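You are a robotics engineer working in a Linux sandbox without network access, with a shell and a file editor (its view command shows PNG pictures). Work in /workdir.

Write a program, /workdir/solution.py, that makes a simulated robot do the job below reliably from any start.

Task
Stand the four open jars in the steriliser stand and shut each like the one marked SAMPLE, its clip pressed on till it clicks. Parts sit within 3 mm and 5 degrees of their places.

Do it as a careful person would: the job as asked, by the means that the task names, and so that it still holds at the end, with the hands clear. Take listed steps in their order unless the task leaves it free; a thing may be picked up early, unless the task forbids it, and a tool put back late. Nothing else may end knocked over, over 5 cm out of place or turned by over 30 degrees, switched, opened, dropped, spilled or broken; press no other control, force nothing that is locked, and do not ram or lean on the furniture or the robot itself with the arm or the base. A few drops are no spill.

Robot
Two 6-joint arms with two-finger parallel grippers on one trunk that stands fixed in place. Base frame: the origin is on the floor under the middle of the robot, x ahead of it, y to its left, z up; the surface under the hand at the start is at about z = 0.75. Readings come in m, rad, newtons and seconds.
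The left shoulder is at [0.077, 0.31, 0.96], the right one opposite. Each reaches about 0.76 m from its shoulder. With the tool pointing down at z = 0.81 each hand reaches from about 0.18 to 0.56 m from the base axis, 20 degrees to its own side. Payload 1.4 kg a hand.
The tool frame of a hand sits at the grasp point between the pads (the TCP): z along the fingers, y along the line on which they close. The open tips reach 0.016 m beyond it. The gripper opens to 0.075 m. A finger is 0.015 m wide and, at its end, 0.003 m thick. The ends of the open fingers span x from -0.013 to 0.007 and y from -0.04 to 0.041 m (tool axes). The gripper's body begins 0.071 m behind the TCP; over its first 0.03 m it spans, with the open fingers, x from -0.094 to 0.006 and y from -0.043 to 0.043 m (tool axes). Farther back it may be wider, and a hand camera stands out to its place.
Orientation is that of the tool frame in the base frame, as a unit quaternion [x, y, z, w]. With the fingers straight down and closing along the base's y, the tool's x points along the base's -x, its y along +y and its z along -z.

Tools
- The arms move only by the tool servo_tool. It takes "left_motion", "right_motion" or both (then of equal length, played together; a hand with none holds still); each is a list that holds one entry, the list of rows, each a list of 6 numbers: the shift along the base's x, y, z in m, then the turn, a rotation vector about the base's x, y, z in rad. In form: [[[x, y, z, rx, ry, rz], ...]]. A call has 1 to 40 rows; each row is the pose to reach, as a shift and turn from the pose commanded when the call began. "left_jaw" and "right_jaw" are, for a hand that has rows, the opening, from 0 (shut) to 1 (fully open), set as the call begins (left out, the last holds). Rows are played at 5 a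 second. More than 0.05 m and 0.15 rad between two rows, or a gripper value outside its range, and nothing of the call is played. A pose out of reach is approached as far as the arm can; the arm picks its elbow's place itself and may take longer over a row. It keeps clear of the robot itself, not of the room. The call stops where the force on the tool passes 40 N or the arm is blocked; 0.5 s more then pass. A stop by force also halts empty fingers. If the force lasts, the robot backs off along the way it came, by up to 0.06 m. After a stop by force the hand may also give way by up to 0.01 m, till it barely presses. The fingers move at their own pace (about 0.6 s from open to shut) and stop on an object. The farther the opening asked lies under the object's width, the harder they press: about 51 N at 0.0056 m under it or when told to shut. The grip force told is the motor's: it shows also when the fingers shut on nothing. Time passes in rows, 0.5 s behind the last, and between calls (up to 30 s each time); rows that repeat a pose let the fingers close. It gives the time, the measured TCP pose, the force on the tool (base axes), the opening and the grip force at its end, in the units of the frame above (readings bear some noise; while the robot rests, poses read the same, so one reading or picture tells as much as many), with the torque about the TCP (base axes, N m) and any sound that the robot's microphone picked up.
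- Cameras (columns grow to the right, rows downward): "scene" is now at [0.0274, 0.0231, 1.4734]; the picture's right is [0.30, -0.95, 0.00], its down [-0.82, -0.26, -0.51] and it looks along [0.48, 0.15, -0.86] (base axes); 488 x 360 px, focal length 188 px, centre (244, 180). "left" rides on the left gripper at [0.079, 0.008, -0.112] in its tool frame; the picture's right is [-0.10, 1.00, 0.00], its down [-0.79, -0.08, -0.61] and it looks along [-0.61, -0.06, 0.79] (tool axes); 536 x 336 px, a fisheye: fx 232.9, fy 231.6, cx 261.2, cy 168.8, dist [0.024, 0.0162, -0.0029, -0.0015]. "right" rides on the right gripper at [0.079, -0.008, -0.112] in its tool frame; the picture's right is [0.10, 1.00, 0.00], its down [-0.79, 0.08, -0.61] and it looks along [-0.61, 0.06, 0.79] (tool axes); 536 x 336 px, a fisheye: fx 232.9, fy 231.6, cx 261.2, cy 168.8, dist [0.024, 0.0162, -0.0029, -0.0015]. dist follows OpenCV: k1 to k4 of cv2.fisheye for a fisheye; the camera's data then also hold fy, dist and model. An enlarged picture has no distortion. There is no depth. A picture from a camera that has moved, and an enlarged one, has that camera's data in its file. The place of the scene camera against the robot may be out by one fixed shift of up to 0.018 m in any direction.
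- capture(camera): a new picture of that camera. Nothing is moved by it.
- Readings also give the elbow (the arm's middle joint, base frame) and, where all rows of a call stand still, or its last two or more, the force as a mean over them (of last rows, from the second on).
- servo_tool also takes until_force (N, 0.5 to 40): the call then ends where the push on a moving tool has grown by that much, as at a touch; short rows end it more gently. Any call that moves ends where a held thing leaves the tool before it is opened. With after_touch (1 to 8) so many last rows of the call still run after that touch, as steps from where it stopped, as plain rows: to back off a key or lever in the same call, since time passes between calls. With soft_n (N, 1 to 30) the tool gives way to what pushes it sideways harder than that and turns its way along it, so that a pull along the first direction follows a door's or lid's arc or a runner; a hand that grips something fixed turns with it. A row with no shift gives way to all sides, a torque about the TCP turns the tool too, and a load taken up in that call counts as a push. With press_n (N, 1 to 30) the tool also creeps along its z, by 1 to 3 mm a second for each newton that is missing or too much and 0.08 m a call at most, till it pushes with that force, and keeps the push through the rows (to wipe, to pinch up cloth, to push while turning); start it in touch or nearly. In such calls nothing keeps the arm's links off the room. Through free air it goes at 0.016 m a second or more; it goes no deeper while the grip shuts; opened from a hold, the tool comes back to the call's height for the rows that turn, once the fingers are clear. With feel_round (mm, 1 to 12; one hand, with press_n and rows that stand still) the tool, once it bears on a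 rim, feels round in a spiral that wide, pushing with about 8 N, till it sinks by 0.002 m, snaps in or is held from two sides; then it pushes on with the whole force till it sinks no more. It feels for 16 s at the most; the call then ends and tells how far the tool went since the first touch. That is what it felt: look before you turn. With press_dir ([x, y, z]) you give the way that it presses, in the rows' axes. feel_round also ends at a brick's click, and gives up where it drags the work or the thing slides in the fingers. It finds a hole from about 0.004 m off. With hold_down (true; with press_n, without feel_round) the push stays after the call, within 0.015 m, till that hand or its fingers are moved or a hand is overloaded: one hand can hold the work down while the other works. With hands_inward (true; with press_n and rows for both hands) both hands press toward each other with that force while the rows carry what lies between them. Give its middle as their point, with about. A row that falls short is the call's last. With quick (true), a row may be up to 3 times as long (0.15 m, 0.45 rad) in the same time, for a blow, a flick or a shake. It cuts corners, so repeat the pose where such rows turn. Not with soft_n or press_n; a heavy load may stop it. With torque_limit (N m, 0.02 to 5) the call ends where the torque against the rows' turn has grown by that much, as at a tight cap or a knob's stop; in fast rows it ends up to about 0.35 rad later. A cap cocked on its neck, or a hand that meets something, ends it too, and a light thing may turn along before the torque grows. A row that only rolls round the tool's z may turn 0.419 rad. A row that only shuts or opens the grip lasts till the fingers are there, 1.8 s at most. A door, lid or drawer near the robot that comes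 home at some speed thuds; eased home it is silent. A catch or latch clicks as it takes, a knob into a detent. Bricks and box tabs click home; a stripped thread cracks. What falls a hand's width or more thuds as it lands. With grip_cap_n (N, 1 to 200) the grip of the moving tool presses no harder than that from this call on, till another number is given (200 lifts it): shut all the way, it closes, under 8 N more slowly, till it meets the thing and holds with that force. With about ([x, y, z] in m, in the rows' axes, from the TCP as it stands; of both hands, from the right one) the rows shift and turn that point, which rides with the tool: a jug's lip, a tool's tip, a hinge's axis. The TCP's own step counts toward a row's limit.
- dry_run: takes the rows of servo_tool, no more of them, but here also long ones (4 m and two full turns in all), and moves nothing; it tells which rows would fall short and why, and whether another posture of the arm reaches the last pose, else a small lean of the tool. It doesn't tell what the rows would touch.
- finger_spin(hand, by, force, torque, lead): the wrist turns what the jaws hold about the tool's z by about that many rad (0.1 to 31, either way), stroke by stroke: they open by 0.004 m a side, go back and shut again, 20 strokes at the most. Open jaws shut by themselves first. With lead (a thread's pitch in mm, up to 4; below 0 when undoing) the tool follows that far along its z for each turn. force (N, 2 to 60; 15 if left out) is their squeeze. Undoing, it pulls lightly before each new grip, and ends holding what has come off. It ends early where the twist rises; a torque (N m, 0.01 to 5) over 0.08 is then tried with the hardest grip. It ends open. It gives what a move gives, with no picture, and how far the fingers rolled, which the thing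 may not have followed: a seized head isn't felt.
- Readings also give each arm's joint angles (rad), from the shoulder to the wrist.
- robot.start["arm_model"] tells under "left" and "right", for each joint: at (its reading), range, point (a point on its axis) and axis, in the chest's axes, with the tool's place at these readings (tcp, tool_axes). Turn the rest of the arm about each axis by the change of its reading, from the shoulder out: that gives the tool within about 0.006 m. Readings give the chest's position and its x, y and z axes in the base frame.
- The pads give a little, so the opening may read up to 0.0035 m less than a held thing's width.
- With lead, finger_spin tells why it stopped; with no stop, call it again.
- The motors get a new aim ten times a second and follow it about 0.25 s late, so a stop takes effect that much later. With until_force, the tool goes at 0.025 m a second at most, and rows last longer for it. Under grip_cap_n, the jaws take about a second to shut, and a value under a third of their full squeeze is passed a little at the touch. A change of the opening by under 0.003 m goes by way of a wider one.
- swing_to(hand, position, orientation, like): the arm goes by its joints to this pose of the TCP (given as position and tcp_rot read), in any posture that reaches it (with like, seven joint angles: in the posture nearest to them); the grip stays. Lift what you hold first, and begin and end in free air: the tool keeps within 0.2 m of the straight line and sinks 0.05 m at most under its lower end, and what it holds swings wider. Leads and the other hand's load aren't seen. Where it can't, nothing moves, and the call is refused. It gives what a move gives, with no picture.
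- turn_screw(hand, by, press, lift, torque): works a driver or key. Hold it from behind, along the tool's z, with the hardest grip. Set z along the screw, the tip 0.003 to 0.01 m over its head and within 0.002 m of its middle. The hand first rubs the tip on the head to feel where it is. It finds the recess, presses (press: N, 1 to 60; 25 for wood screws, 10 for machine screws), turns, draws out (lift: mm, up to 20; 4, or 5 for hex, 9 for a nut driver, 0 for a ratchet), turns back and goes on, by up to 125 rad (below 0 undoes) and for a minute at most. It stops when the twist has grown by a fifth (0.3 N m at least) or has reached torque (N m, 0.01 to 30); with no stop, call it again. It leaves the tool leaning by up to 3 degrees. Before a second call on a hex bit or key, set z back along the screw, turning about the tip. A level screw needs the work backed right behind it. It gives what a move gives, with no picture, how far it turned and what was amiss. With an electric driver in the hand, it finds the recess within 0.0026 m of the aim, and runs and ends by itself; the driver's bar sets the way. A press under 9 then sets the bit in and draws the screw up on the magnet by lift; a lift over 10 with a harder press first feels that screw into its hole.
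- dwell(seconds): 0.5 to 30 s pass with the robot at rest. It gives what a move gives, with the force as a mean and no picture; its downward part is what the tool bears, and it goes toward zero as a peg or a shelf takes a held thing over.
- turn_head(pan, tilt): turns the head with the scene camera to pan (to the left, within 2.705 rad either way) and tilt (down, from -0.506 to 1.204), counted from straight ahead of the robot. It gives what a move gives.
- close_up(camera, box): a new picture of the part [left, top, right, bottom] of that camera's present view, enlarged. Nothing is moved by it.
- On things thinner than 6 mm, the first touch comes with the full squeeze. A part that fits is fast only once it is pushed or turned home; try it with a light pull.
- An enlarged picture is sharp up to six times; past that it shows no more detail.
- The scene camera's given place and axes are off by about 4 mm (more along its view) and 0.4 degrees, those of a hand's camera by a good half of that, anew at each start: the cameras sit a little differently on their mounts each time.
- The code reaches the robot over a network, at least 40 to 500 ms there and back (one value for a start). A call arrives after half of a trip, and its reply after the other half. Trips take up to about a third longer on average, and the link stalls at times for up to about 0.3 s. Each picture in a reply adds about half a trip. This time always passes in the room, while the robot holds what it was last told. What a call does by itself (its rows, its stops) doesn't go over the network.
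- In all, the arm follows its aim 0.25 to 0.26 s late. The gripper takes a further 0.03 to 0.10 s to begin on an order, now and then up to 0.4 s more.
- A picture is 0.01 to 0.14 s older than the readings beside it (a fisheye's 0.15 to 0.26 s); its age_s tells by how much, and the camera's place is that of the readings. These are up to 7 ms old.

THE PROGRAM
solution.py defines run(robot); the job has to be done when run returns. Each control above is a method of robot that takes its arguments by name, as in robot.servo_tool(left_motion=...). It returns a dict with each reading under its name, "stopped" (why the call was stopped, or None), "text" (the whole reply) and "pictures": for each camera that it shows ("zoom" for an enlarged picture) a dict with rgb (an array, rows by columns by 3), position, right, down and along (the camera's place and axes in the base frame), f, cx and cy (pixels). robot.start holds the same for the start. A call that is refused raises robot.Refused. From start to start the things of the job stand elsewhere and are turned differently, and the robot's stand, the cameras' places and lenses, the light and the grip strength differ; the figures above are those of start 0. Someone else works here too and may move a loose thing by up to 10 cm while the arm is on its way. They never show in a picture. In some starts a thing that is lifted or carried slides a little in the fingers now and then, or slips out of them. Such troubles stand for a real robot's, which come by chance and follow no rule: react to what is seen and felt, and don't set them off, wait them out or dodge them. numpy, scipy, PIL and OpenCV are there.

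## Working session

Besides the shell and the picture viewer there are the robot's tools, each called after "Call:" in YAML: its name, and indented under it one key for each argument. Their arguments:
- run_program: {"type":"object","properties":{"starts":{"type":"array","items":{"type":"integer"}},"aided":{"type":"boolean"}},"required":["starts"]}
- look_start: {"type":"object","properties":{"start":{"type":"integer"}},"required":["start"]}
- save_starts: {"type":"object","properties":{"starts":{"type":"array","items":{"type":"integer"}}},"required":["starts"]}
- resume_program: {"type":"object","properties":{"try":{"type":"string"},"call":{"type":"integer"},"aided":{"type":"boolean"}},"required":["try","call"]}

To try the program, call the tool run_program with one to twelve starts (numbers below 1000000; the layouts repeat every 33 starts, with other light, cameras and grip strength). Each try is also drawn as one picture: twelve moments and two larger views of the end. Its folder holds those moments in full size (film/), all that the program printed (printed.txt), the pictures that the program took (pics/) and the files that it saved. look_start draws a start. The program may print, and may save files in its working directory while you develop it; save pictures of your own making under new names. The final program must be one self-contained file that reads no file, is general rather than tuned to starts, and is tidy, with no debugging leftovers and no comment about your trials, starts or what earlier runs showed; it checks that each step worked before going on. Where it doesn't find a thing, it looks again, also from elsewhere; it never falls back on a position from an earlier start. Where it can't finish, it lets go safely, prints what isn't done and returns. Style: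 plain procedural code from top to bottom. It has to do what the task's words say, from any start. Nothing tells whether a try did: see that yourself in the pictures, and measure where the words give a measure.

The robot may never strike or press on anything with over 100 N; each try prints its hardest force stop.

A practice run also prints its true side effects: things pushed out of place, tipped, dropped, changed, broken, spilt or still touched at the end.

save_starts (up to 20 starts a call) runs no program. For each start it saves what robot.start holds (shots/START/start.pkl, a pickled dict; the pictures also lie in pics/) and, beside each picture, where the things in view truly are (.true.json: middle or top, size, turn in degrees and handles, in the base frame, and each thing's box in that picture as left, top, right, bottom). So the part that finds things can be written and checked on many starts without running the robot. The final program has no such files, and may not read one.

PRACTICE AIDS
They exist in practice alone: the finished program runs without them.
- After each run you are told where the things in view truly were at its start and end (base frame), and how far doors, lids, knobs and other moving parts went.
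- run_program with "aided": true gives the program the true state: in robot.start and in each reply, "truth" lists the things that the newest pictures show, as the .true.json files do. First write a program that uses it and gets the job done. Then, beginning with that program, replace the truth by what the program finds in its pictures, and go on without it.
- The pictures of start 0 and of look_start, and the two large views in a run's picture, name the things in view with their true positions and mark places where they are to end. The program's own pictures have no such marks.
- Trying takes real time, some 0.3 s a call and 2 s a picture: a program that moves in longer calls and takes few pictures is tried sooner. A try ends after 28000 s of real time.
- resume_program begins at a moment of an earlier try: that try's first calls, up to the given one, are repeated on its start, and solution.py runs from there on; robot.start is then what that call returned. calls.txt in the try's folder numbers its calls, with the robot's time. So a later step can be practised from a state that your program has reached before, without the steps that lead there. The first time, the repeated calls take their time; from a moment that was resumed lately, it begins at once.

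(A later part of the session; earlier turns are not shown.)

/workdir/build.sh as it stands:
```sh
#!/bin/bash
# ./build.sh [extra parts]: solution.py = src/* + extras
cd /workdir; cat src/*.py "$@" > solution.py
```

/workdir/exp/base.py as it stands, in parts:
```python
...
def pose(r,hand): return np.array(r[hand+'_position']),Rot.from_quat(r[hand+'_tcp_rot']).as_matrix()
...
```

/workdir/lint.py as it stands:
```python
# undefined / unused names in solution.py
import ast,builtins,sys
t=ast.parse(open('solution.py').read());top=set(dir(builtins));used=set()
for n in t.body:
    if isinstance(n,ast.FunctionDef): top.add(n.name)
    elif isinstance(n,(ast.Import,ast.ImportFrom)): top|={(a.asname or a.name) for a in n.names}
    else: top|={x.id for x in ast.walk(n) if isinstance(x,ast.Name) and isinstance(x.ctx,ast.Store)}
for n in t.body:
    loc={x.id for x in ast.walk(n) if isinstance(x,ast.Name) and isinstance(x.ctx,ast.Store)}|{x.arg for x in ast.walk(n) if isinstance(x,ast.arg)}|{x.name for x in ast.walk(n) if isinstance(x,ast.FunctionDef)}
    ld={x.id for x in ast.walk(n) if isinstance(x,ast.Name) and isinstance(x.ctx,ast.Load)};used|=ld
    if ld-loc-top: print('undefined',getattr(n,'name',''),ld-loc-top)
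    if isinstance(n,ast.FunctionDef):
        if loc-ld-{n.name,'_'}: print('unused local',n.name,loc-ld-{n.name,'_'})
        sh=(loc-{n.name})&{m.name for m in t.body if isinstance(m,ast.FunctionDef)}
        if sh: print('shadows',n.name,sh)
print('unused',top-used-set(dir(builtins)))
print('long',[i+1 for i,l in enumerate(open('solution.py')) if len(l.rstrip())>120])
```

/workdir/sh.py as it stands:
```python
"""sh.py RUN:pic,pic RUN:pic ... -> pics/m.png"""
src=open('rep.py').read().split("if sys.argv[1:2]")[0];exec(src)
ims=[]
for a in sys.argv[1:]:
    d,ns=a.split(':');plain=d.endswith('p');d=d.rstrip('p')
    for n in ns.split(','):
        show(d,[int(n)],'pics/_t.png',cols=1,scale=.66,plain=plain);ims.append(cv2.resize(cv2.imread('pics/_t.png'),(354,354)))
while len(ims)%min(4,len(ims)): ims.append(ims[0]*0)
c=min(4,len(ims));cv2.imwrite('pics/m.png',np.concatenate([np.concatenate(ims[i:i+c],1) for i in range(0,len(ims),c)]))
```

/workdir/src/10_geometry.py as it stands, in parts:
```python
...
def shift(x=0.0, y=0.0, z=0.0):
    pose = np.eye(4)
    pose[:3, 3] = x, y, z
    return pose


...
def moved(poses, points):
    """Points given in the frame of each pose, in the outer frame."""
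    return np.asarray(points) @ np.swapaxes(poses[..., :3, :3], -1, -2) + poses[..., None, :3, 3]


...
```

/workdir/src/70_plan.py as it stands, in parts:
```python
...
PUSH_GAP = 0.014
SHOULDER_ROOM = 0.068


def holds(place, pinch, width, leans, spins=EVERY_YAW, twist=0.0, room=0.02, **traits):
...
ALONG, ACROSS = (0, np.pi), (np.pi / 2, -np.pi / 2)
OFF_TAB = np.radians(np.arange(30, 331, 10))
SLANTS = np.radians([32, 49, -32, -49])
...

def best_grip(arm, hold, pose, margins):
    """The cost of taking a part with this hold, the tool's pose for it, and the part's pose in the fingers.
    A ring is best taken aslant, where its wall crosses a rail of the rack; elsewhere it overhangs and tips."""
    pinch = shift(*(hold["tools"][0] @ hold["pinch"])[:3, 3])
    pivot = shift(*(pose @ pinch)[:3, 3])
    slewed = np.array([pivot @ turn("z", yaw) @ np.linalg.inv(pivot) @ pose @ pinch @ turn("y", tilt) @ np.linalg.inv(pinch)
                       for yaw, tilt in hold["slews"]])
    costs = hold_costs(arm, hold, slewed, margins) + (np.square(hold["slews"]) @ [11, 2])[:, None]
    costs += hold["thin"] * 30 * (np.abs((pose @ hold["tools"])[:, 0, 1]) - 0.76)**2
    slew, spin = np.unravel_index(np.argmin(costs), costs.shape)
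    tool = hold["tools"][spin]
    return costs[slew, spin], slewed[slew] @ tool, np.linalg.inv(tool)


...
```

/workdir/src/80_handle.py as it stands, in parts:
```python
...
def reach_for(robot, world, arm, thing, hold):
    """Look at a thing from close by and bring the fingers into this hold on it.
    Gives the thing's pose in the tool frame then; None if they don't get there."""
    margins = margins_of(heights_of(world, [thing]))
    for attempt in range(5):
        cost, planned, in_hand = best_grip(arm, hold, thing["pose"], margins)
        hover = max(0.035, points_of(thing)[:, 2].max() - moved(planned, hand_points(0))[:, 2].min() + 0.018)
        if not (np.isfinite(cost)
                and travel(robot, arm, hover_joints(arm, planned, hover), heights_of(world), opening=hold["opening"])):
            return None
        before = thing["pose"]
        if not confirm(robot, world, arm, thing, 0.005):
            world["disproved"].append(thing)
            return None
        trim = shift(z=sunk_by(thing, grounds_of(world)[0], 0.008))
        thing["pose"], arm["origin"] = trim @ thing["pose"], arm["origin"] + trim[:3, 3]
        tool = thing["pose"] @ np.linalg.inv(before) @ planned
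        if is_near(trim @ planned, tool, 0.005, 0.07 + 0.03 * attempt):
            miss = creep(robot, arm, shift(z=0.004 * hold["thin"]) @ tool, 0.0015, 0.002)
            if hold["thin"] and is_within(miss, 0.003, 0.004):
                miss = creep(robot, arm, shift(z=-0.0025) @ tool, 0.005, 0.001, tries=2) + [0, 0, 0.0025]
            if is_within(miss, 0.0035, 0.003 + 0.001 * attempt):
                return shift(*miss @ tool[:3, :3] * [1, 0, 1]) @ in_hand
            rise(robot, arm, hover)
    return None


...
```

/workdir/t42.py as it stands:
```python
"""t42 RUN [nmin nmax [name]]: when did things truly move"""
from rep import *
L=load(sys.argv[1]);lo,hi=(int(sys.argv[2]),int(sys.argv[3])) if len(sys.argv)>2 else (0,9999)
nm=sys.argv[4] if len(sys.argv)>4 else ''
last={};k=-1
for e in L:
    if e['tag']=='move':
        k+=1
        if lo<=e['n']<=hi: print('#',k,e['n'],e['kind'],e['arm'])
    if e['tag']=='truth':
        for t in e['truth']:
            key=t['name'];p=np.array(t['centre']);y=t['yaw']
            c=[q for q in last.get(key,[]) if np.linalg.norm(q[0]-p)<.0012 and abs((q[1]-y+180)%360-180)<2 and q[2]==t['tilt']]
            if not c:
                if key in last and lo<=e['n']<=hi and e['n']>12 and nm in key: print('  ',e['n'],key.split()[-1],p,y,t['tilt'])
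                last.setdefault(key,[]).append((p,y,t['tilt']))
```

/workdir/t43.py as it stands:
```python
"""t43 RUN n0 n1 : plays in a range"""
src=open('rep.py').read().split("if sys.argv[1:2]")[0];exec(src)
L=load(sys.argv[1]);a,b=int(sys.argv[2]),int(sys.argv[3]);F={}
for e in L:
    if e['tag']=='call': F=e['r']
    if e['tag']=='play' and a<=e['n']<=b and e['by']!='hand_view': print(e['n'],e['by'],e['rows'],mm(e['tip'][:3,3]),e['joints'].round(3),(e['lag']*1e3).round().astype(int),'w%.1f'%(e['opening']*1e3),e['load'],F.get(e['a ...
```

```bash
cd /workdir && python3 t43.py 036_start9 58 73 | cut -c1-170; python3 t42.py 036_start9 50 90; echo; python3 t43.py 036_start141 455 468 | cut -c1-170; echo; python3 t43.py 036_start12 522 534 | cut -c1-170;  python3 sh.py 036_start9:61,73 036_start141:456,468 036_start12:522,534
```

```text
59 arrive 15 (355.9 487.2 824.8) [ 0.468  0.147  2.461 -0.096  0.27   0.276] [ 10  20  13 -19 -24  14] w17.3 0.0 [0.8, -1.4, 4.1]
62 creep 9 (356.9 489.0 804.0) [ 0.487  0.233  2.461 -0.162  0.241  0.284] [  7  18   0 -21 -18   9] w17.3 0.0 [-1.1, -2.7, 3.6]
63 creep 6 (358.6 490.1 798.0) [ 0.487  0.261  2.462 -0.193  0.241  0.283] [  4  20   0 -18 -12   6] w17.3 0.0 [-0.5, -2.8, 5.1]
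64 creep 6 (358.1 489.3 791.0) [ 0.488  0.287  2.462 -0.209  0.237  0.283] [  4  24   0 -21 -19   5] w17.3 0.0 [-1.4, -2.0, 5.3]
65 creep 6 (358.9 489.5 790.4) [ 0.489  0.291  2.462 -0.216  0.234  0.283] [  4  24   0 -16  -8   5] w17.3 0.0 [-1.1, -3.5, 5.9]
66 set_jaws 5 (363.0 490.2 791.2) [ 0.489  0.294  2.463 -0.237  0.225  0.283] [ 4 21  0  4  0  5] w4.4 0.0 [-0.5, -1.9, 3.1]
67 rise 7 (389.6 480.0 811.0) [ 0.486  0.171  2.461 -0.15   0.227  0.281] [  3 -25   2  22  -6 -12] w4.4 0.0 [4.5, 2.2, -4.5]
68 travel 8 (387.3 478.7 829.1) [ 0.487  0.103  2.437 -0.053  0.225  0.281] [  1 -28 -21  20  -2  -1] w4.4 0.0 [0.1, 0.0, -6.0]
69 travel 7 (379.9 477.3 827.3) [0.482 0.11  2.4   0.038 0.248 0.283] [ -6  17 -24  19  25   5] w4.4 0.0 [-7.2, -1.7, 0.6]
71 arrive 15 (381.8 479.5 810.3) [ 0.479  0.17   2.421 -0.047  0.26   0.286] [  9  19  14 -19 -23  12] w4.4 0.0 [1.2, -1.6, 4.7]
# 0 56 ring left
   73 ring [0.376 0.473 0.81 ] 76.0 0
   73 ring [0.472 0.501 0.777] 110.0 0
   73 ring [0.547 0.512 0.777] 132.0 0
   73 ring [0.616 0.501 0.777] 136.0 0
   80 ring [0.38  0.476 0.771] 81.0 16
# 1 80 ring left

455 creep 9 (353.7 493.4 804.3) [0.489 0.307 2.289 0.057 0.211 0.3  ] [  9  17  -4 -22 -20  12] w16.9 0.0 [-3.0, -2.5, 2.9]
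456 creep 6 (353.9 495.6 797.2) [0.494 0.334 2.288 0.033 0.211 0.3  ] [  6  16  -2 -25 -10   6] w16.9 0.0 [-3.7, -3.0, 3.3]
457 creep 6 (356.7 496.0 798.3) [0.494 0.333 2.288 0.023 0.206 0.3  ] [  4   4  -2 -18 -23   6] w16.9 0.0 [-2.0, -1.5, 1.3]
458 creep 6 (356.8 495.3 798.1) [0.493 0.334 2.288 0.024 0.204 0.3  ] [  5   3  -3  -6 -22   6] w16.9 0.0 [-0.8, -1.2, -0.5]
459 creep 6 (355.8 495.5 791.7) [0.495 0.355 2.288 0.012 0.204 0.3  ] [  3  21  -3 -15 -10   6] w17.1 0.0 [-4.2, -3.2, 4.7]
460 creep 6 (356.2 494.8 791.3) [0.495 0.356 2.288 0.01  0.199 0.3  ] [  4  24  -3  -4 -16   6] w17.1 0.0 [-1.7, -1.4, 4.6]
461 set_jaws 5 (360.8 497.3 793.8) [ 0.496  0.356  2.283 -0.003  0.197  0.298] [  3  24   2   9 -15   8] w4.5 0.0 [-2.9, -3.0, 4.4]
462 rise 7 (384.5 485.6 813.2) [0.494 0.241 2.283 0.075 0.201 0.297] [  2 -22  -2  18  -7  -8] w4.5 0.0 [3.5, 1.2, -4.6]
463 travel 8 (382.9 484.4 827.3) [0.494 0.199 2.261 0.144 0.201 0.298] [  1 -29 -18  13  -2  -1] w4.5 0.0 [-0.3, -1.2, -5.7]
464 travel 7 (378.3 482.5 827.0) [0.487 0.194 2.261 0.167 0.214 0.286] [ -6 -27  -4  19  16 -18] w4.5 0.0 [2.2, 3.5, -3.6]
466 arrive 15 (379.0 483.4 811.6) [0.488 0.237 2.285 0.096 0.214 0.283] [  8  19  12 -14 -19  14] w4.5 0.0 [1.5, -0.8, 4.5]

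523 creep 9 (679.3 507.0 802.7) [0.298 1.222 0.723 0.468 0.185 0.239] [  9  30  -6 -27 -16  12] w17.6 0.0 [-9.9, -4.2, 2.2]
524 creep 6 (681.9 507.0 796.5) [0.298 1.236 0.723 0.446 0.18  0.241] [  4  30   0 -23 -13   2] w17.6 0.0 [-10.6, -4.5, 2.3]
525 creep 6 (684.5 509.6 795.1) [0.3   1.243 0.721 0.427 0.181 0.239] [  7  35   2 -13  -4   6] w17.6 0.0 [2.9, -0.7, 3.8]
526 creep 6 (683.2 509.2 788.6) [0.3   1.251 0.728 0.419 0.18  0.239] [  3  38  -8  -5 -16   4] w17.6 0.0 [-11.7, -3.3, 3.0]
527 set_jaws 5 (690.2 511.1 794.0) [0.3   1.254 0.716 0.396 0.181 0.237] [  4  35   5  18 -16   6] w4.4 0.0 [-5.1, -2.2, 4.1]
528 rise 9 (683.7 536.6 819.7) [0.298 1.188 0.712 0.437 0.183 0.23 ] [  0 -44   3  17   2 -11] w4.2 0.0 [8.8, 2.1, -3.8]
529 travel 18 (662.9 529.8 857.1) [0.298 1.03  0.86  0.463 0.183 0.23 ] [  1 -28  11 -23   4  -2] w4.2 0.0 [14.7, 4.5, 1.4]
530 travel 30 (451.0 -48.4 870.9) [-0.629  0.804  1.1    1.116 -0.613 -1.585] [ -6 -37  11  25 -19 -20] w4.2 0.0 [12.4, -6.9, 0.3]
532 arrive 16 (450.4 -48.1 800.5) [-0.628  0.879  1.25   0.899 -0.615 -1.588] [ 10  23  18 -24 -17  12] w4.2 0.0 [0.9, -1.7, 4.5]Traceback (most recent call last):
  File "/workdir/sh.py", line 7, in <module>
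    show(d,[int(n)],'pics/_t.png',cols=1,scale=.66,plain=plain);ims.append(cv2.resize(cv2.imread('pics/_t.png'),(354,354)))
    ~~~~^^^^^^^^^^^^^^^^^^^^^^^^^^^^^^^^^^^^^^^^^^^^^^^^^^^^^^^
  File "<string>", line 13, in show
  File "<string>", line 6, in cam_of
IndexError: list index out of range
```

```bash
cd /workdir && python3 - <<'E'
def sub(f,a,b):
    s=open('src/'+f).read();assert s.count(a)==1,(f,a,s.count(a));open('src/'+f,'w').write(s.replace(a,b))
sub('70_plan.py','''def best_grip(arm, hold, pose, margins):
    """The cost of taking a part with this hold, the tool's pose for it, and the part's pose in the fingers.
    A ring is best taken aslant, where its wall crosses a rail of the rack; elsewhere it overhangs and tips."""
''','''def rail_costs(hold, pose):
    """How badly the inner fingertip misses the rails of the rack in each spin of a hold on a ring.
    Between the rails the fingers would grip the rack, and outside them they would tip the ring."""
    corners = [(2 * hold["pinch"][0, 3], side * hold["opening"] / 2, 0.015) for side in (1, -1)]
    aside = np.abs(moved(pose @ hold["tools"], corners)[..., 1] - pose[1, 3]).min(axis=1)
    return ((aside - RAIL_OFFSET) / 0.002)**2


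def best_grip(arm, hold, pose, margins):
    """The cost of taking a part with this hold, the tool's pose for it, and the part's pose in the fingers."""
''')
sub('70_plan.py','''    costs += hold["thin"] * 30 * (np.abs((pose @ hold["tools"])[:, 0, 1]) - 0.76)**2
''','''    if hold["thin"]:
        costs += np.minimum(rail_costs(hold, pose), 3)
''')
sub('70_plan.py','np.arange(30, 331, 10)','np.arange(30, 331, 6)')
sub('70_plan.py','SHOULDER_ROOM = 0.068\n','SHOULDER_ROOM = 0.068\nRAIL_OFFSET = 0.013\n')
sub('80_handle.py','shift(z=-0.0025) @ tool, 0.005, 0.001, tries=2) + [0, 0, 0.0025]','shift(z=-0.0015) @ tool, 0.005, 0.001, tries=2) + [0, 0, 0.0015]')
E
./build.sh; python3 lint.py; awk 'length>120{print FILENAME":"FNR": "$0}' src/*.py; cat src/30_camera.py | sed -n 1,45p; cat src/60_calibration.py
```

```text
shadows joints_for {'lower'}
shadows patches {'level'}
unused local pad {'lean'}
shadows resting_poses {'spot'}
unused {'_', 'run'}
long [868, 930, 970, 1039, 1140, 1169, 1217, 1300, 1458, 1557, 1741]
src/65_survey.py:109:     return [cloud for cloud in clouds if np.linalg.norm(cloud[:, :2].mean(axis=0) - foot) < np.linalg.norm(point[:2] - foot)]
src/65_survey.py:171:     return shift(*WORK_MIDDLE[:2] + np.median(spots[regular], axis=0), PLATE) @ turn("z", np.angle((links**4).sum()) / 4)
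src/65_survey.py:211:     for block in (moved(world["board"], box_corners(*BOARD_HALF, 0, 0)), moved(world["stand"], PLATE_SHAPE[:, :3]), *blocks):
src/65_survey.py:280:                 cover = silhouettes(camera, [*hidden, *in_front(camera, known, on_level(camera, pixel[None], BOARD)[0])])
src/70_plan.py:92:     free = (tight.min(axis=1) > -0.002) & (np.linalg.norm(points[..., :2] - arm["base"][:2], axis=2).min(axis=1) > SHOULDER_ROOM)
src/70_plan.py:121:     slewed = np.array([pivot @ turn("z", yaw) @ np.linalg.inv(pivot) @ pose @ pinch @ turn("y", tilt) @ np.linalg.inv(pinch)
src/70_plan.py:169:     strays = [thing for thing in world["things"] if np.linalg.norm(points_of(thing)[:, :2] - centre, axis=1).min() < 0.03]
src/70_plan.py:252:     now, later = (taking_costs(arms, thing, margins_of(map_)).min() for map_ in (heights, with_full_stacks(world, heights)))
src/80_handle.py:155:     shape = np.concatenate([raised(SHAPES[part["kind"]], SEATS[part["kind"]]) for part in stack if part["kind"] != "clip"])
src/80_handle.py:254:     if np.isfinite(costs).any() and travel(robot, arm, hover_joints(arm, tool, 0.045), heights_of(world), opening=FULL_OPENING):
src/90_job.py:118:     return [f"the {kind} at cup {cup + 1}" for cup, stack in enumerate(world["stacks"]) for kind in list(SEATS)[len(stack):]]
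# ---------------------------------------------------------------- pictures

def camera_of(picture, pose=None):
    """A picture as a pinhole camera, at the given pose or else at the one that came with it."""
    if pose is None:
        pose = shift(*picture["position"])
        axes = np.array([picture["right"], picture["down"], picture["along"]]).T
        pose[:3, :3] = Rotation.from_matrix(axes).as_matrix()
    return {"pose": pose, "f": picture["f"], "centre": np.array([picture["cx"], picture["cy"]]),
            "rgb": picture["rgb"]}


def project(camera, points):
    local = (points - camera["pose"][:3, 3]) @ camera["pose"][:3, :3]
    return local[..., :2] / np.maximum(local[..., 2:], 1e-3) * camera["f"] + camera["centre"]


def on_level(camera, pixels, height):
    """The points at this height that the pixels show."""
    rays = np.c_[(pixels - camera["centre"]) / camera["f"], np.ones(len(pixels))] @ camera["pose"][:3, :3].T
    return camera["pose"][:3, 3] + rays * (height - camera["pose"][2, 3]) / rays[:, 2:]


def sample(image, pixels):
    pixels = (pixels - 0.5).astype(np.float32)
    return cv2.remap(image, pixels[..., 0], pixels[..., 1], cv2.INTER_LINEAR, borderMode=cv2.BORDER_REPLICATE)


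def level_grid(xs, ys, height):
    return np.stack(np.broadcast_arrays(xs[:, None], ys[None, :], height), axis=-1)


def close_up(robot, name, lens, pose, middle, half):
    size = np.array(lens["rgb"].shape[1::-1])
    middle = np.clip(middle, half, size - half)
    box = np.r_[middle - half, middle + half].tolist()
    return camera_of(robot.close_up(camera=name, box=box)["pictures"]["zoom"], pose)


def scene_view(robot, scene, point, focal):
    """An enlarged scene picture round a point, with this focal length."""
    half = np.array(scene["rgb"].shape[1::-1]) / 2 * scene["f"] / focal
    return close_up(robot, "scene", scene, scene["pose"], project(scene, np.asarray(point)), half)


# ---------------------------------------------------------------- calibration on the stand

HOLE_PITCH = 0.01194
CUP_PLACES = [(x, y) for x in (0.048, -0.048) for y in (0.048, -0.048)]
PLATE_SHAPE = turned_shape([(0, -3), (108, -3), (108, 0), (0, 0)], facets=96)
STAND_SHAPE = np.concatenate([PLATE_SHAPE] + [SHAPES["cup"] + np.r_[place, np.zeros(13)] for place in CUP_PLACES])
FINGERTIP_OUTLINE = np.array([(6, 7.5, -10), (6, 5.8, 0), (6, 3, 15), (6, 0, 15), (-4.5, 0, 15), (-13, 0, 6),
                              (-19, 0, -2), (-25.5, 0, -12)])


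def find_holes(camera, stand, reach):
    """The places of small round dark spots at the level of the stand's plate, in the stand's frame."""
    fine = 0.0005
    axis = np.arange(-reach, reach, fine)
    grey = camera["rgb"].astype(np.float32).mean(axis=2)
    top = cv2.GaussianBlur(sample(grey, project(camera, moved(stand, level_grid(axis, axis, 0.0)))), (0, 0), 1)
    ground = cv2.morphologyEx(top, cv2.MORPH_CLOSE, cv2.getStructuringElement(cv2.MORPH_ELLIPSE, (17, 17)))
    dark = 1 - top / (ground + 1)
    _, labels, boxes, _ = cv2.connectedComponentsWithStats((dark > 0.25).astype(np.uint8))
    spots = []
    for label, (left, up, width, height, area) in enumerate(boxes):
        if 20 < area < 130 and area > 0.62 * width * height and max(width, height) < 1.45 * min(width, height):
            window = np.s_[up:up + height, left:left + width]
            weights = (labels[window] == label) * np.clip(dark[window] - 0.25, 0, 0.2)
            spots.append((np.mgrid[window] * weights).sum(axis=(1, 2)) / weights.sum())
    return np.reshape(spots, (-1, 2)) * fine - reach


def number_holes(spots):
    """Grid numbers for the spots, counted from one in their midst, and which spots lie on the grid."""
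    distances, neighbours = cKDTree(spots).query(spots, 5)
    regular = (np.abs(distances[:, 1:] / HOLE_PITCH - 1) < 0.25).all(axis=1)
    if regular.sum() < 4:
        return spots, np.zeros(len(spots), bool)
    away = np.linalg.norm(spots - np.median(spots[regular], axis=0), axis=1)
    first = np.argmin(np.where(regular, away, np.inf))
    links = (spots[neighbours[first, 1:]] - spots[first]) @ [1, 1j]
    numbers = (spots - spots[first]) @ [1, 1j] / (links**4).mean()**0.25
    numbers, away = np.c_[numbers.real, numbers.imag], np.linalg.norm(spots - spots[first], axis=1)
    for radius, slack in ((0.022, 0.3), (0.035, 0.2), (0.05, 0.15), (0.08, 0.12), (0.2, 0.1), (0.2, 0.06)):
        good = (away < radius) & (np.abs(numbers - np.rint(numbers)).max(axis=1) < slack)
        mapping = cv2.findHomography(spots[good], np.rint(numbers[good]))[0] if good.sum() > 4 else None
        if mapping is None:
            return spots, np.zeros(len(spots), bool)
        numbers = cv2.perspectiveTransform(spots[None], mapping)[0]
    return np.rint(numbers), good


def sight_stand(camera, stand):
    """The camera's pose in the stand's frame, from the holes and the cups; None if they don't show."""
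    spots = find_holes(camera, stand, 0.15)
    numbers, good = number_holes(spots) if len(spots) >= 30 else (spots, np.zeros(0, bool))
    if good.sum() < 30:
        return None
    pixels = project(camera, moved(stand, np.c_[spots[good], np.zeros(good.sum())]))
    numbers = numbers[good] + np.rint((spots[good] / HOLE_PITCH - numbers[good]).mean(axis=0))
    holes, rough = np.c_[numbers * HOLE_PITCH, np.zeros(len(numbers))], np.linalg.inv(stand) @ camera["pose"]
    solution = least_squares(lambda step: (project(dict(camera, pose=as_pose(step) @ rough), holes) - pixels).ravel(),
                             np.zeros(6), loss="cauchy", f_scale=0.2, x_scale=0.01)
    seen, cover = dict(camera, pose=as_pose(solution.x) @ rough), np.zeros(camera["rgb"].shape[:2], bool)
    middles = [shift(i * HOLE_PITCH, j * HOLE_PITCH) for i in range(-5, 6) for j in range(-5, 6)]
    supports = [edge_support(seen, STAND_SHAPE, middle, cover, slack=1.5) for middle in middles]
    return np.linalg.inv(middles[np.argmax(supports)]) @ seen["pose"] if max(supports) > 0.4 else None


def stand_by_holes(camera, stand):
    """The stand's pose as a few of its holes show it, if that is within half their pitch; else None."""
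    spots = find_holes(camera, stand, 0.105)
    if len(spots) < 8:
        return None
    phase = np.angle(np.exp(2j * np.pi * spots / HOLE_PITCH).mean(axis=0)) / (2 * np.pi)
    holes = np.c_[np.rint(spots / HOLE_PITCH - phase) * HOLE_PITCH, np.zeros(len(spots))]
    pixels = project(camera, moved(stand, np.c_[spots, np.zeros(len(spots))]))
    spread = np.array([0.01, 0.01, 0.006, 0.007, 0.007, 0.007])

    def errors(values):
        return np.r_[(project(camera, moved(stand @ as_pose(values * spread), holes)) - pixels).ravel() / 0.3, values]

    solution = least_squares(errors, np.r_[phase * HOLE_PITCH, np.zeros(4)] / spread, loss="cauchy")
    matched = np.abs(solution.fun[:-6]).reshape(-1, 2).max(axis=1) < 3
    step = solution.x * spread
    step[:2] -= np.rint(step[:2] / HOLE_PITCH) * HOLE_PITCH
    return stand @ as_pose(step) if matched.sum() >= max(8, 0.6 * len(spots)) else None


def tints(camera):
    """How much redder than green and how much greener than blue each pixel is."""
    logs = np.log(cv2.GaussianBlur(camera["rgb"].astype(np.float32), (0, 0), 1) + 12)
    return logs[..., :2] - logs[..., 1:]


def colour_cast(camera, stand):
    """The tints that a camera gives to the stand's grey steel, where that is neither dark nor burnt out."""
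    line = np.linspace(-0.1, 0.1, 100)
    steel = project(camera, moved(stand, np.r_[np.outer(line, [1, 0, 0]), np.outer(line, [0, 1, 0])]))
    ranked = np.argsort(np.abs(sample(camera["rgb"], steel[None])[0].mean(axis=1) - 170))
    return np.median(sample(tints(camera), steel[None, ranked[:100]])[0], axis=0)


def viewpoints(arm, point):
    """Joints from which the hand camera sees a point well, each unlike those before it."""
    way = point - arm["base"]
    facing = shift(*arm["base"][:2]) @ turn("z", np.arctan2(way[1], way[0]))
    poses = np.array([facing @ shift(out, aside, z) @ turn("z", heading) @ turn("y", -lean) @ DOWN
                      for out in np.arange(0.22, 0.66, 0.04) for aside in (-0.1, 0, 0.1) for z in (0.93, 0.99)
                      for heading in (-0.7, -0.35, 0, 0.35, 0.7) for lean in (-0.3, 0, 0.3, 0.55, 0.75)])
    joints, cameras = joints_for(arm, poses), poses @ arm["mount"]
    sight = point - cameras[:, :3, 3]
    local = np.einsum("nij,ni->nj", cameras[:, :3, :3], unit(sight))
    good = ((room_in_joints(joints) > 0.15) & (unit(sight)[:, 2] < -0.55) & (np.linalg.norm(sight, axis=1) < 0.42)
            & (np.abs(local[:, 0]) < 0.25) & (local[:, 1] < -0.1) & (local[:, 1] > -0.45) & (poses[:, 0, 3] > 0.27))
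    if not good.any():
        return []
    joints = joints[good]
    chosen = [joints[np.argmin(np.linalg.norm(joints - np.median(joints, axis=0), axis=1))]]
    for _ in range(9):
        chosen.append(joints[np.argmax(cKDTree(chosen).query(joints)[0])])
    return chosen


def fit_arm(arm, stand, views, mount):
    """Set the arm's joint offsets, origin and camera mount so that they explain its views of the stand."""
    spread = np.array([8, 5, 5, 35, 35, 35, 18, 15, 3, 0.4, 0.4, 0.4, 4, 4, 4]) / 1000

    def errors(values):
        arm["offsets"], arm["origin"], step = np.split(values * spread, [6, 9])
        arm["mount"] = as_pose(step) @ mount
        misses = [step_between(stand, tool_pose(arm, joints) @ arm["mount"] @ np.linalg.inv(seen))
                  for joints, seen in views]
        return np.r_[(np.array(misses) / [6e-4, 6e-4, 8e-4, 2e-3, 2e-3, 2e-3]).ravel(), values]

    errors(least_squares(errors, np.zeros(15), loss="soft_l1", f_scale=3).x)


def mount_by_fingertips(robot, arm):
    """The hand camera's pose in the tool frame, from where it sees the open fingers; None if it doesn't."""
    camera = dict(hand_view(robot, arm, tool_pose(arm)[:3, 3], 0.058), pose=arm["mount"])
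    outline = FINGERTIP_OUTLINE + [0, arm["opening"] * 500, 0]
    shape = np.r_[outline_shape(outline), outline_shape(outline * [1, -1, 1])]
    fingers, support = fit_shape(camera, shape, np.eye(4), np.eye(4), [0.003, 0.003, 0.004, 0, 0, 0])
    return np.linalg.inv(fingers) @ arm["mount"] if support > 0.65 else None


def calibrate(robot, arm, stand, heights):
    """Find where the arm truly stands against its readings; False if it cannot see enough for that."""
    mount, views = None, []
    for joints in viewpoints(arm, stand[:3, 3]):
        travel(robot, arm, joints, heights, opening=FULL_OPENING)
        if mount is None:
            mount = mount_by_fingertips(robot, arm)
        camera = hand_view(robot, arm, stand[:3, 3], 0.125)
        seen = sight_stand(camera, stand)
        if seen is not None:
            views.append((arm["joints"], seen))
            arm["cast"] = colour_cast(dict(camera, pose=stand @ seen), stand)
        if views and mount is not None:
            fit_arm(arm, stand, views, mount)
            if len(views) >= 5:
                break
    return mount is not None and len(views) >= 3
```

```bash
cd /workdir && wc -l src/*.py && awk 'length>120{print FILENAME":"FNR": "$0}' src/*.py && cat build.sh && python3 lint.py
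```

```text
   63 src/10_geometry.py
  237 src/20_arm.py
   56 src/30_camera.py
  165 src/40_shapes.py
   76 src/50_space.py
  162 src/60_calibration.py
  289 src/65_survey.py
  255 src/70_plan.py
  320 src/80_handle.py
  150 src/90_job.py
 1773 total
src/65_survey.py:109:     return [cloud for cloud in clouds if np.linalg.norm(cloud[:, :2].mean(axis=0) - foot) < np.linalg.norm(point[:2] - foot)]
src/65_survey.py:171:     return shift(*WORK_MIDDLE[:2] + np.median(spots[regular], axis=0), PLATE) @ turn("z", np.angle((links**4).sum()) / 4)
src/65_survey.py:211:     for block in (moved(world["board"], box_corners(*BOARD_HALF, 0, 0)), moved(world["stand"], PLATE_SHAPE[:, :3]), *blocks):
src/65_survey.py:280:                 cover = silhouettes(camera, [*hidden, *in_front(camera, known, on_level(camera, pixel[None], BOARD)[0])])
src/70_plan.py:92:     free = (tight.min(axis=1) > -0.002) & (np.linalg.norm(points[..., :2] - arm["base"][:2], axis=2).min(axis=1) > SHOULDER_ROOM)
src/70_plan.py:121:     slewed = np.array([pivot @ turn("z", yaw) @ np.linalg.inv(pivot) @ pose @ pinch @ turn("y", tilt) @ np.linalg.inv(pinch)
src/70_plan.py:169:     strays = [thing for thing in world["things"] if np.linalg.norm(points_of(thing)[:, :2] - centre, axis=1).min() < 0.03]
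src/70_plan.py:252:     now, later = (taking_costs(arms, thing, margins_of(map_)).min() for map_ in (heights, with_full_stacks(world, heights)))
src/80_handle.py:155:     shape = np.concatenate([raised(SHAPES[part["kind"]], SEATS[part["kind"]]) for part in stack if part["kind"] != "clip"])
src/80_handle.py:254:     if np.isfinite(costs).any() and travel(robot, arm, hover_joints(arm, tool, 0.045), heights_of(world), opening=FULL_OPENING):
src/90_job.py:118:     return [f"the {kind} at cup {cup + 1}" for cup, stack in enumerate(world["stacks"]) for kind in list(SEATS)[len(stack):]]
#!/bin/bash
# ./build.sh [extra parts]: solution.py = src/* + extras
cd /workdir; cat src/*.py "$@" > solution.py
shadows joints_for {'lower'}
shadows patches {'level'}
unused local pad {'lean'}
shadows resting_poses {'spot'}
unused {'run', '_'}
long [868, 930, 970, 1039, 1140, 1169, 1217, 1300, 1458, 1557, 1741]
```

```bash
cd /workdir && cat src/10_geometry.py src/20_arm.py src/30_camera.py
```

```text
"""Stand four jars in the steriliser stand and shut each with a ring, a lid and a clip.

The scene camera finds the parts. Each arm is calibrated on the stand's grid of holes.
The hand cameras measure every part before it is gripped, in the fingers, and once it is put down.
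Poses are 4 x 4 matrices in the base frame; lengths are in metres and angles in radians.
"""
from contextlib import suppress
from itertools import product

import cv2
import numpy as np
from scipy.optimize import least_squares
from scipy.spatial import cKDTree
from scipy.spatial.transform import Rotation

# ---------------------------------------------------------------- poses

DOWN = np.diag([-1.0, 1.0, -1.0, 1.0])


def shift(x=0.0, y=0.0, z=0.0):
    pose = np.eye(4)
    pose[:3, 3] = x, y, z
    return pose


def turn(axis, angle):
    i, j = {"x": (1, 2), "y": (2, 0), "z": (0, 1)}[axis]
    pose = np.eye(4)
    pose[i, i] = pose[j, j] = np.cos(angle)
    pose[j, i], pose[i, j] = np.sin(angle), -np.sin(angle)
    return pose


def as_pose(steps):
    """The poses of 6-vectors that hold a shift and a rotation vector."""
    steps = np.array(steps, float)
    poses = np.tile(np.eye(4), steps.shape[:-1] + (1, 1))
    poses[..., :3, :3] = Rotation.from_rotvec(steps[..., 3:]).as_matrix()
    poses[..., :3, 3] = steps[..., :3]
    return poses


def step_between(start, end):
    """The shift and rotation vector, in base axes, that lead from one pose to another."""
    rotation = Rotation.from_matrix(end[:3, :3] @ start[:3, :3].T)
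    return np.r_[end[:3, 3] - start[:3, 3], rotation.as_rotvec()]


def moved(poses, points):
    """Points given in the frame of each pose, in the outer frame."""
    return np.asarray(points) @ np.swapaxes(poses[..., :3, :3], -1, -2) + poses[..., None, :3, 3]


def upright(pose):
    """The pose turned about its origin by the least angle that makes its z point up."""
    axis = np.cross(pose[:3, 2], [0, 0, 1])
    angle = np.arccos(np.clip(pose[2, 2], -1, 1))
    result = as_pose(np.r_[pose[:3, 3], axis * angle / (np.linalg.norm(axis) + 1e-12)])
    result[:3, :3] = result[:3, :3] @ pose[:3, :3]
    return result


# ---------------------------------------------------------------- arms

UPPER_ARM, FOREARM, ELBOW_OFFSET, WRIST_LINK = 0.264, 0.245, 0.06, 0.074
WRIST_TO_TCP = shift(0.044, 0, 0.1663)
JOINT_LOW = np.array([-2.5, -1.5, 0.56, -1.5, -1.5, -2.03])
JOINT_HIGH = np.array([2.5, 2.0, 3.0, 1.5, 1.5, 2.03])
SHOULDER, ELBOW, PITCH = 1, 2, 3
# With an elbow straighter than this, friction reads as a great force when the hand moves out or in.
STRETCHED = 0.86
FULL_OPENING = 0.075
# Every joint ends a move turning the same way, so that its friction lag and backlash stay the same.
SENSE = np.array([1, 1, 1, -1, -1, 1])
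RUN_UP = np.array([0.012, 0.02, 0.02, 0.025, 0.02, 0.02])
# How far the command turns back before a joint does, and how that and its lag grow with the hand's lever.
BAND = np.array([0.016, 0.017, 0.03, 0.04, 0.036, 0.029])
BAND_PER_LEVER = np.array([0, 0.105, 0, 0, 0, 0])
LAG_PER_LEVER = np.array([0, 0.042, 0, 0, 0, 0])
STIFFNESS = np.array([35.0, 55.0, 45.0, 8.0, 8.0, 8.0])
POSE_WEIGHTS = np.array([1, 1, 1, 0.05, 0.05, 0.03]) * 1000


def new_arms(start):
    arms = []
    for name, side in (("left", 1), ("right", -1)):
        arm = {"name": name, "side": side, "both": arms, "base": np.array([0.06, 0.3 * side, 0.96]),
               "origin": np.zeros(3), "offsets": np.zeros(6), "lens": start["pictures"][name],
               "lag": np.array([0.008, 0.007, 0.013, -0.022, -0.019, 0.015]),
               "load": 0.0, "tip": np.eye(4), "clicked": False, "misses": []}
        take_readings(arm, start)
        arm["command"] = arm["goal"] = arm["joints"]
        arm["mount"] = np.linalg.inv(forward(arm, arm["joints"])) @ camera_of(arm["lens"])["pose"]
        arms.append(arm)
    return arms


def forward(arm, joints):
    """The tool pose as the robot reckons it from azimuth, shoulder, elbow, pitch, roll and spin."""
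    azimuth, shoulder, elbow, pitch, roll, spin = joints
    return (shift(*arm["base"]) @ turn("z", azimuth) @ shift(x=0.02)
            @ turn("y", shoulder) @ shift(z=UPPER_ARM)
            @ turn("y", elbow - np.pi / 2) @ shift(FOREARM, 0, ELBOW_OFFSET)
            @ turn("y", pitch - np.pi / 2) @ shift(z=-WRIST_LINK)
            @ turn("x", roll) @ turn("z", spin) @ DOWN @ WRIST_TO_TCP)


def tool_pose(arm, joints=None):
    """Where the tool truly is, by the arm's calibration."""
    joints = arm["joints"] if joints is None else joints
    return shift(*arm["origin"]) @ forward(arm, joints + arm["offsets"])


def tip_pose(arm, joints=None):
    """Where the part in the fingers is, or the tool if they are empty."""
    return tool_pose(arm, joints) @ arm["tip"]


def joints_for(arm, poses, straightest=0.3):
    """The inverse of tool_pose for a stack of poses; one that needs a straighter elbow is drawn in level."""
    wrists = poses @ np.linalg.inv(WRIST_TO_TCP) @ DOWN
    x, y, z = (wrists[:, :3, 3] - arm["base"] - arm["origin"]).T
    azimuth = np.arctan2(y, x)
    hands = Rotation.from_euler("z", -azimuth[:, None]) * Rotation.from_matrix(wrists[:, :3, :3])
    tilt, roll, spin = hands.as_euler("YXZ").T
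    out, up = np.hypot(x, y) - 0.02 + WRIST_LINK * np.sin(tilt), z + WRIST_LINK * np.cos(tilt)
    lower, crook = np.hypot(FOREARM, ELBOW_OFFSET), np.arctan2(ELBOW_OFFSET, FOREARM)
    farthest = UPPER_ARM**2 + lower**2 + 2 * UPPER_ARM * lower * np.cos(straightest - crook)
    out = np.minimum(out, np.sqrt(np.maximum(farthest - up**2, 0)))
    bend = np.arccos(np.clip((out**2 + up**2 - UPPER_ARM**2 - lower**2) / (2 * UPPER_ARM * lower), -1, 1))
    shoulder = np.arctan2(out, up) - np.arctan2(lower * np.sin(bend), UPPER_ARM + lower * np.cos(bend))
    elbow = bend + crook
    return np.c_[azimuth, shoulder, elbow, tilt - shoulder - elbow + np.pi, roll, spin] - arm["offsets"]


def room_in_joints(joints):
    return np.minimum(joints - JOINT_LOW, JOINT_HIGH - joints).min(axis=-1)


def tool_jacobian(arm, joints):
    pose = forward(arm, joints)
    return np.array([step_between(pose, forward(arm, joints + step)) for step in np.eye(6) * 1e-5]).T / 1e-5


def take_readings(arm, reply):
    """Note the opening and the joints; the finer reading of the TCP refines the rounded angles."""
    name, side = arm["name"], arm["side"]
    angles = np.delete(reply[name + "_joint angles"], 2)
    joints = (angles - [0, 0, 0, 0, np.pi / 2, 0]) * [-side, 1, 1, 1, side, side]
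    rest = reply[name + "_position"] - forward(arm, joints)[:3, 3]
    levers = tool_jacobian(arm, joints)[:3]
    arm["joints"] = joints + levers.T @ np.linalg.solve(levers @ levers.T + 0.005 * np.eye(3), rest)
    arm["opening"] = reply[name + "_gripper_width"]


def anchor(robot, arm, joints):
    """Command the arm outright to these joints nearby, so that later rows count from a known pose."""
    pose, side = forward(arm, joints), arm["side"]
    angles = np.insert(joints * [-side, 1, 1, 1, side, side] + [0, 0, 0, 0, np.pi / 2, 0], 2, 0)
    arm["command"] = joints
    with suppress(robot.Refused):
        take_readings(arm, robot.swing_to(hand=arm["name"], position=pose[:3, 3].tolist(), like=angles.tolist(),
                                          orientation=Rotation.from_matrix(pose[:3, :3]).as_quat().tolist()))


def eased(arm, waypoints, softness):
    """Rows of joints through the waypoints. Speed builds up and dies down over so many rows,
    because the soft joints overshoot a sudden stop."""
    waypoints = np.concatenate([np.linspace(*pair, int(np.abs(pair[1] - pair[0]).max() / 0.1) + 1, endpoint=False)
                                for pair in zip(waypoints, waypoints[1:])] + [waypoints[-1:]])
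    poses = [forward(arm, joints) for joints in waypoints]
    steps = np.array([step_between(*pair) for pair in zip(poses, poses[1:])])
    lengths = np.maximum(np.linalg.norm(steps[:, :3], axis=1) / 0.04, np.linalg.norm(steps[:, 3:], axis=1) / 0.12)
    marks = np.r_[0, np.cumsum(lengths + 1e-6)]
    speeds = np.convolve(np.ones(int(marks[-1]) + 1), np.hanning(softness + 2)[1:-1])
    times = np.cumsum(speeds) / speeds.sum() * marks[-1]
    return list(np.array([np.interp(times, marks, column) for column in waypoints.T]).T)


def play(robot, arm, rows, opening=None):
    """Command these rows of joints, and the opening if one is given; False if the arm doesn't get there.
    A stop leaves both arms commanded to where they are."""
    options = {} if opening is None else {arm["name"] + "_jaw": float(np.clip(opening / FULL_OPENING, 0, 1))}
    for part in np.array_split(np.array(rows), (len(rows) + 39) // 40):
        start = forward(arm, arm["command"])
        options[arm["name"] + "_motion"] = [[step_between(start, forward(arm, row)).tolist() for row in part]]
        try:
            reply = robot.servo_tool(**options)
        except robot.Refused:
            return False
        arm["command"] = part[-1]
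        take_readings(arm, reply)
        arm["clicked"] |= any(sound in reply["text"].partition("heard:")[2] for sound in ("click", "snap"))
        if reply["stopped"]:
            for each in arm["both"]:
                take_readings(each, reply)
                each["command"] = each["joints"]
            return False
        if np.abs(arm["command"] - arm["joints"]).max() > 0.13 and arm["load"] >= 0:
            anchor(robot, arm, arm["joints"])
            return False
    return True


def one_way_step(arm, joints, target, sense, least, still=(ELBOW,)):
    """The joint step nearest to the target in which each joint turns in its sense by at least so much.
    Some stay still, above all the elbow, which moves in jerks."""
    turns, least = np.delete(np.diag(sense), still, axis=0), np.delete(least, still)

    def error(sizes):
        return np.r_[step_between(tip_pose(arm, joints + sizes @ turns), target) * POSE_WEIGHTS, sizes]

    return least_squares(error, least + 0.005, bounds=(least, np.inf), x_scale=0.01, ftol=1e-4).x @ turns


def hover_joints(arm, target, height):
    """Joints about this high over a target, from which all joints reach it in their sense."""
    joints = joints_for(arm, (target @ np.linalg.inv(arm["tip"]))[None])[0]
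    return joints + one_way_step(arm, joints, shift(z=height) @ target, -SENSE, RUN_UP)


def command_for(arm, joints, drive=1.0):
    """The command that leaves the joints here, with the load in hand. A joint's drive is 1 where it comes
    in its sense, -1 where it comes against it, and 0 where it is to stay slack."""
    levers = -tool_jacobian(arm, joints)[2]
    lag = arm["lag"] + levers * (LAG_PER_LEVER - arm["load"] / STIFFNESS)
    return joints + lag - SENSE * (BAND + np.abs(levers) * BAND_PER_LEVER) * (1 - drive) / 2


def leg(arm, command, path, softness):
    """Rows that lead from a command along a path of joints, with each joint's friction taken up."""
    drives = np.tanh(np.diff(path, axis=0) * SENSE / 0.004)
    commands = np.array([command_for(arm, *pair) for pair in zip(path, np.r_[drives[:1], drives])])
    commands[0] = command + 0.7 * (commands[0] - command)
    return eased(arm, [command, commands[0]], 1) + eased(arm, commands, softness)


def legs_between(arm, start, end):
    """Rows from one place to another; at full stretch, the joint that lifts the hand turns before the other."""
    change = (end - start)[[SHOULDER, ELBOW]]
    if min(start[ELBOW], end[ELBOW]) > STRETCHED - 0.06 or change.prod() > 0:
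        return leg(arm, arm["command"], [start, end], 7)
    corner = start.copy()
    corner[[SHOULDER, ELBOW]] += np.minimum(change, 0)
    corner[PITCH] = min(corner[PITCH] - change.min(), JOINT_HIGH[PITCH])
    rows = leg(arm, arm["command"], [start, corner], 6)
    return rows + leg(arm, rows[-1], [corner, end], 7)


def arrive(robot, arm, joints):
    """Go to these joints with a short run-up, and learn how far they lag."""
    behind = joints - SENSE * RUN_UP
    rows = legs_between(arm, arm["joints"], behind)
    if not play(robot, arm, rows + leg(arm, rows[-1], [behind, joints], 6)):
        return False
    arm["lag"] = arm["lag"] + np.clip(arm["command"] - command_for(arm, arm["joints"]), -0.02, 0.02) * 0.4
    return True


def creep(robot, arm, target, aside, above, tries=6):
    """Come down on the target from a hover and nudge the tip till it is no farther aside of it or above it
    than this, or till it has gone astray. Gives the way that is left, which is endless if something stops it."""
    extra = np.zeros(6)
    for attempt in range(tries):
        miss = step_between(tip_pose(arm), target)[:3]
        far, low, wide = miss[2] < -0.02, -miss[2] < above, np.linalg.norm(miss[:2])
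        if low and wide < aside or miss[2] > 0.003 or attempt and wide > 0.006:
            break
        aim = shift(z=0.009 if far else -miss[2] if low else above / 3) @ target
        step = one_way_step(arm, arm["joints"], aim, SENSE, np.zeros(6), [SHOULDER, ELBOW] if low else [ELBOW])
        driven = np.abs(step) > 0.001
        if not driven.any():
            break
        drive = np.where(driven, 1, np.insert(np.full(5, 0.4), ELBOW, 0))
        command = command_for(arm, arm["joints"] + step, drive) + extra * driven
        played = play(robot, arm, eased(arm, [arm["command"], command], 9 if far else 6))
        if not played or miss[2] < -0.009 and step_between(tip_pose(arm), target)[2] < 0.7 * miss[2]:
            return np.full(3, np.inf)
        extra[driven] = np.clip(command - command_for(arm, arm["joints"]), -0.02, 0.02)[driven]
    return step_between(tip_pose(arm), target)[:3]


def rise(robot, arm, height):
    """Go straight up."""
    step = one_way_step(arm, arm["joints"], shift(z=height) @ tip_pose(arm), -SENSE, np.zeros(6))
    play(robot, arm, leg(arm, arm["command"], [arm["joints"], arm["joints"] + step], 6))


def relax(robot, arm):
    """Take all strain off the joints, so that the hand doesn't spring when it lets go."""
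    arm["load"] = 0.0
    play(robot, arm, eased(arm, [arm["command"], command_for(arm, arm["joints"], 0)], 4))


def set_jaws(robot, arm, opening):
    """Open or shut the fingers where they are."""
    play(robot, arm, [arm["command"]] * 5, opening)


# ---------------------------------------------------------------- pictures

def camera_of(picture, pose=None):
    """A picture as a pinhole camera, at the given pose or else at the one that came with it."""
    if pose is None:
        pose = shift(*picture["position"])
        axes = np.array([picture["right"], picture["down"], picture["along"]]).T
        pose[:3, :3] = Rotation.from_matrix(axes).as_matrix()
    return {"pose": pose, "f": picture["f"], "centre": np.array([picture["cx"], picture["cy"]]),
            "rgb": picture["rgb"]}


def project(camera, points):
    local = (points - camera["pose"][:3, 3]) @ camera["pose"][:3, :3]
    return local[..., :2] / np.maximum(local[..., 2:], 1e-3) * camera["f"] + camera["centre"]


def on_level(camera, pixels, height):
    """The points at this height that the pixels show."""
    rays = np.c_[(pixels - camera["centre"]) / camera["f"], np.ones(len(pixels))] @ camera["pose"][:3, :3].T
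    return camera["pose"][:3, 3] + rays * (height - camera["pose"][2, 3]) / rays[:, 2:]


def sample(image, pixels):
    pixels = (pixels - 0.5).astype(np.float32)
    return cv2.remap(image, pixels[..., 0], pixels[..., 1], cv2.INTER_LINEAR, borderMode=cv2.BORDER_REPLICATE)


def level_grid(xs, ys, height):
    return np.stack(np.broadcast_arrays(xs[:, None], ys[None, :], height), axis=-1)


def close_up(robot, name, lens, pose, middle, half):
    size = np.array(lens["rgb"].shape[1::-1])
    middle = np.clip(middle, half, size - half)
    box = np.r_[middle - half, middle + half].tolist()
    return camera_of(robot.close_up(camera=name, box=box)["pictures"]["zoom"], pose)


def scene_view(robot, scene, point, focal):
    """An enlarged scene picture round a point, with this focal length."""
    half = np.array(scene["rgb"].shape[1::-1]) / 2 * scene["f"] / focal
    return close_up(robot, "scene", scene, scene["pose"], project(scene, np.asarray(point)), half)


def hand_view(robot, arm, point, radius):
    """An enlarged hand picture that shows this much round a point, taken once the arm has come to rest."""
    play(robot, arm, [arm["command"]])
    pose, lens = tool_pose(arm) @ arm["mount"], arm["lens"]
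    local = (point - pose[:3, 3]) @ pose[:3, :3]
    aside = np.linalg.norm(local[:2]) + 1e-9
    middle = local[:2] / aside * np.arctan2(aside, local[2]) * lens["f"] + [lens["cx"], lens["cy"]]
    half = np.clip(np.arctan2(radius, np.linalg.norm(local)) * lens["f"], 45, 120)
    return close_up(robot, arm["name"], lens, pose, middle, np.array([half, half]))
```

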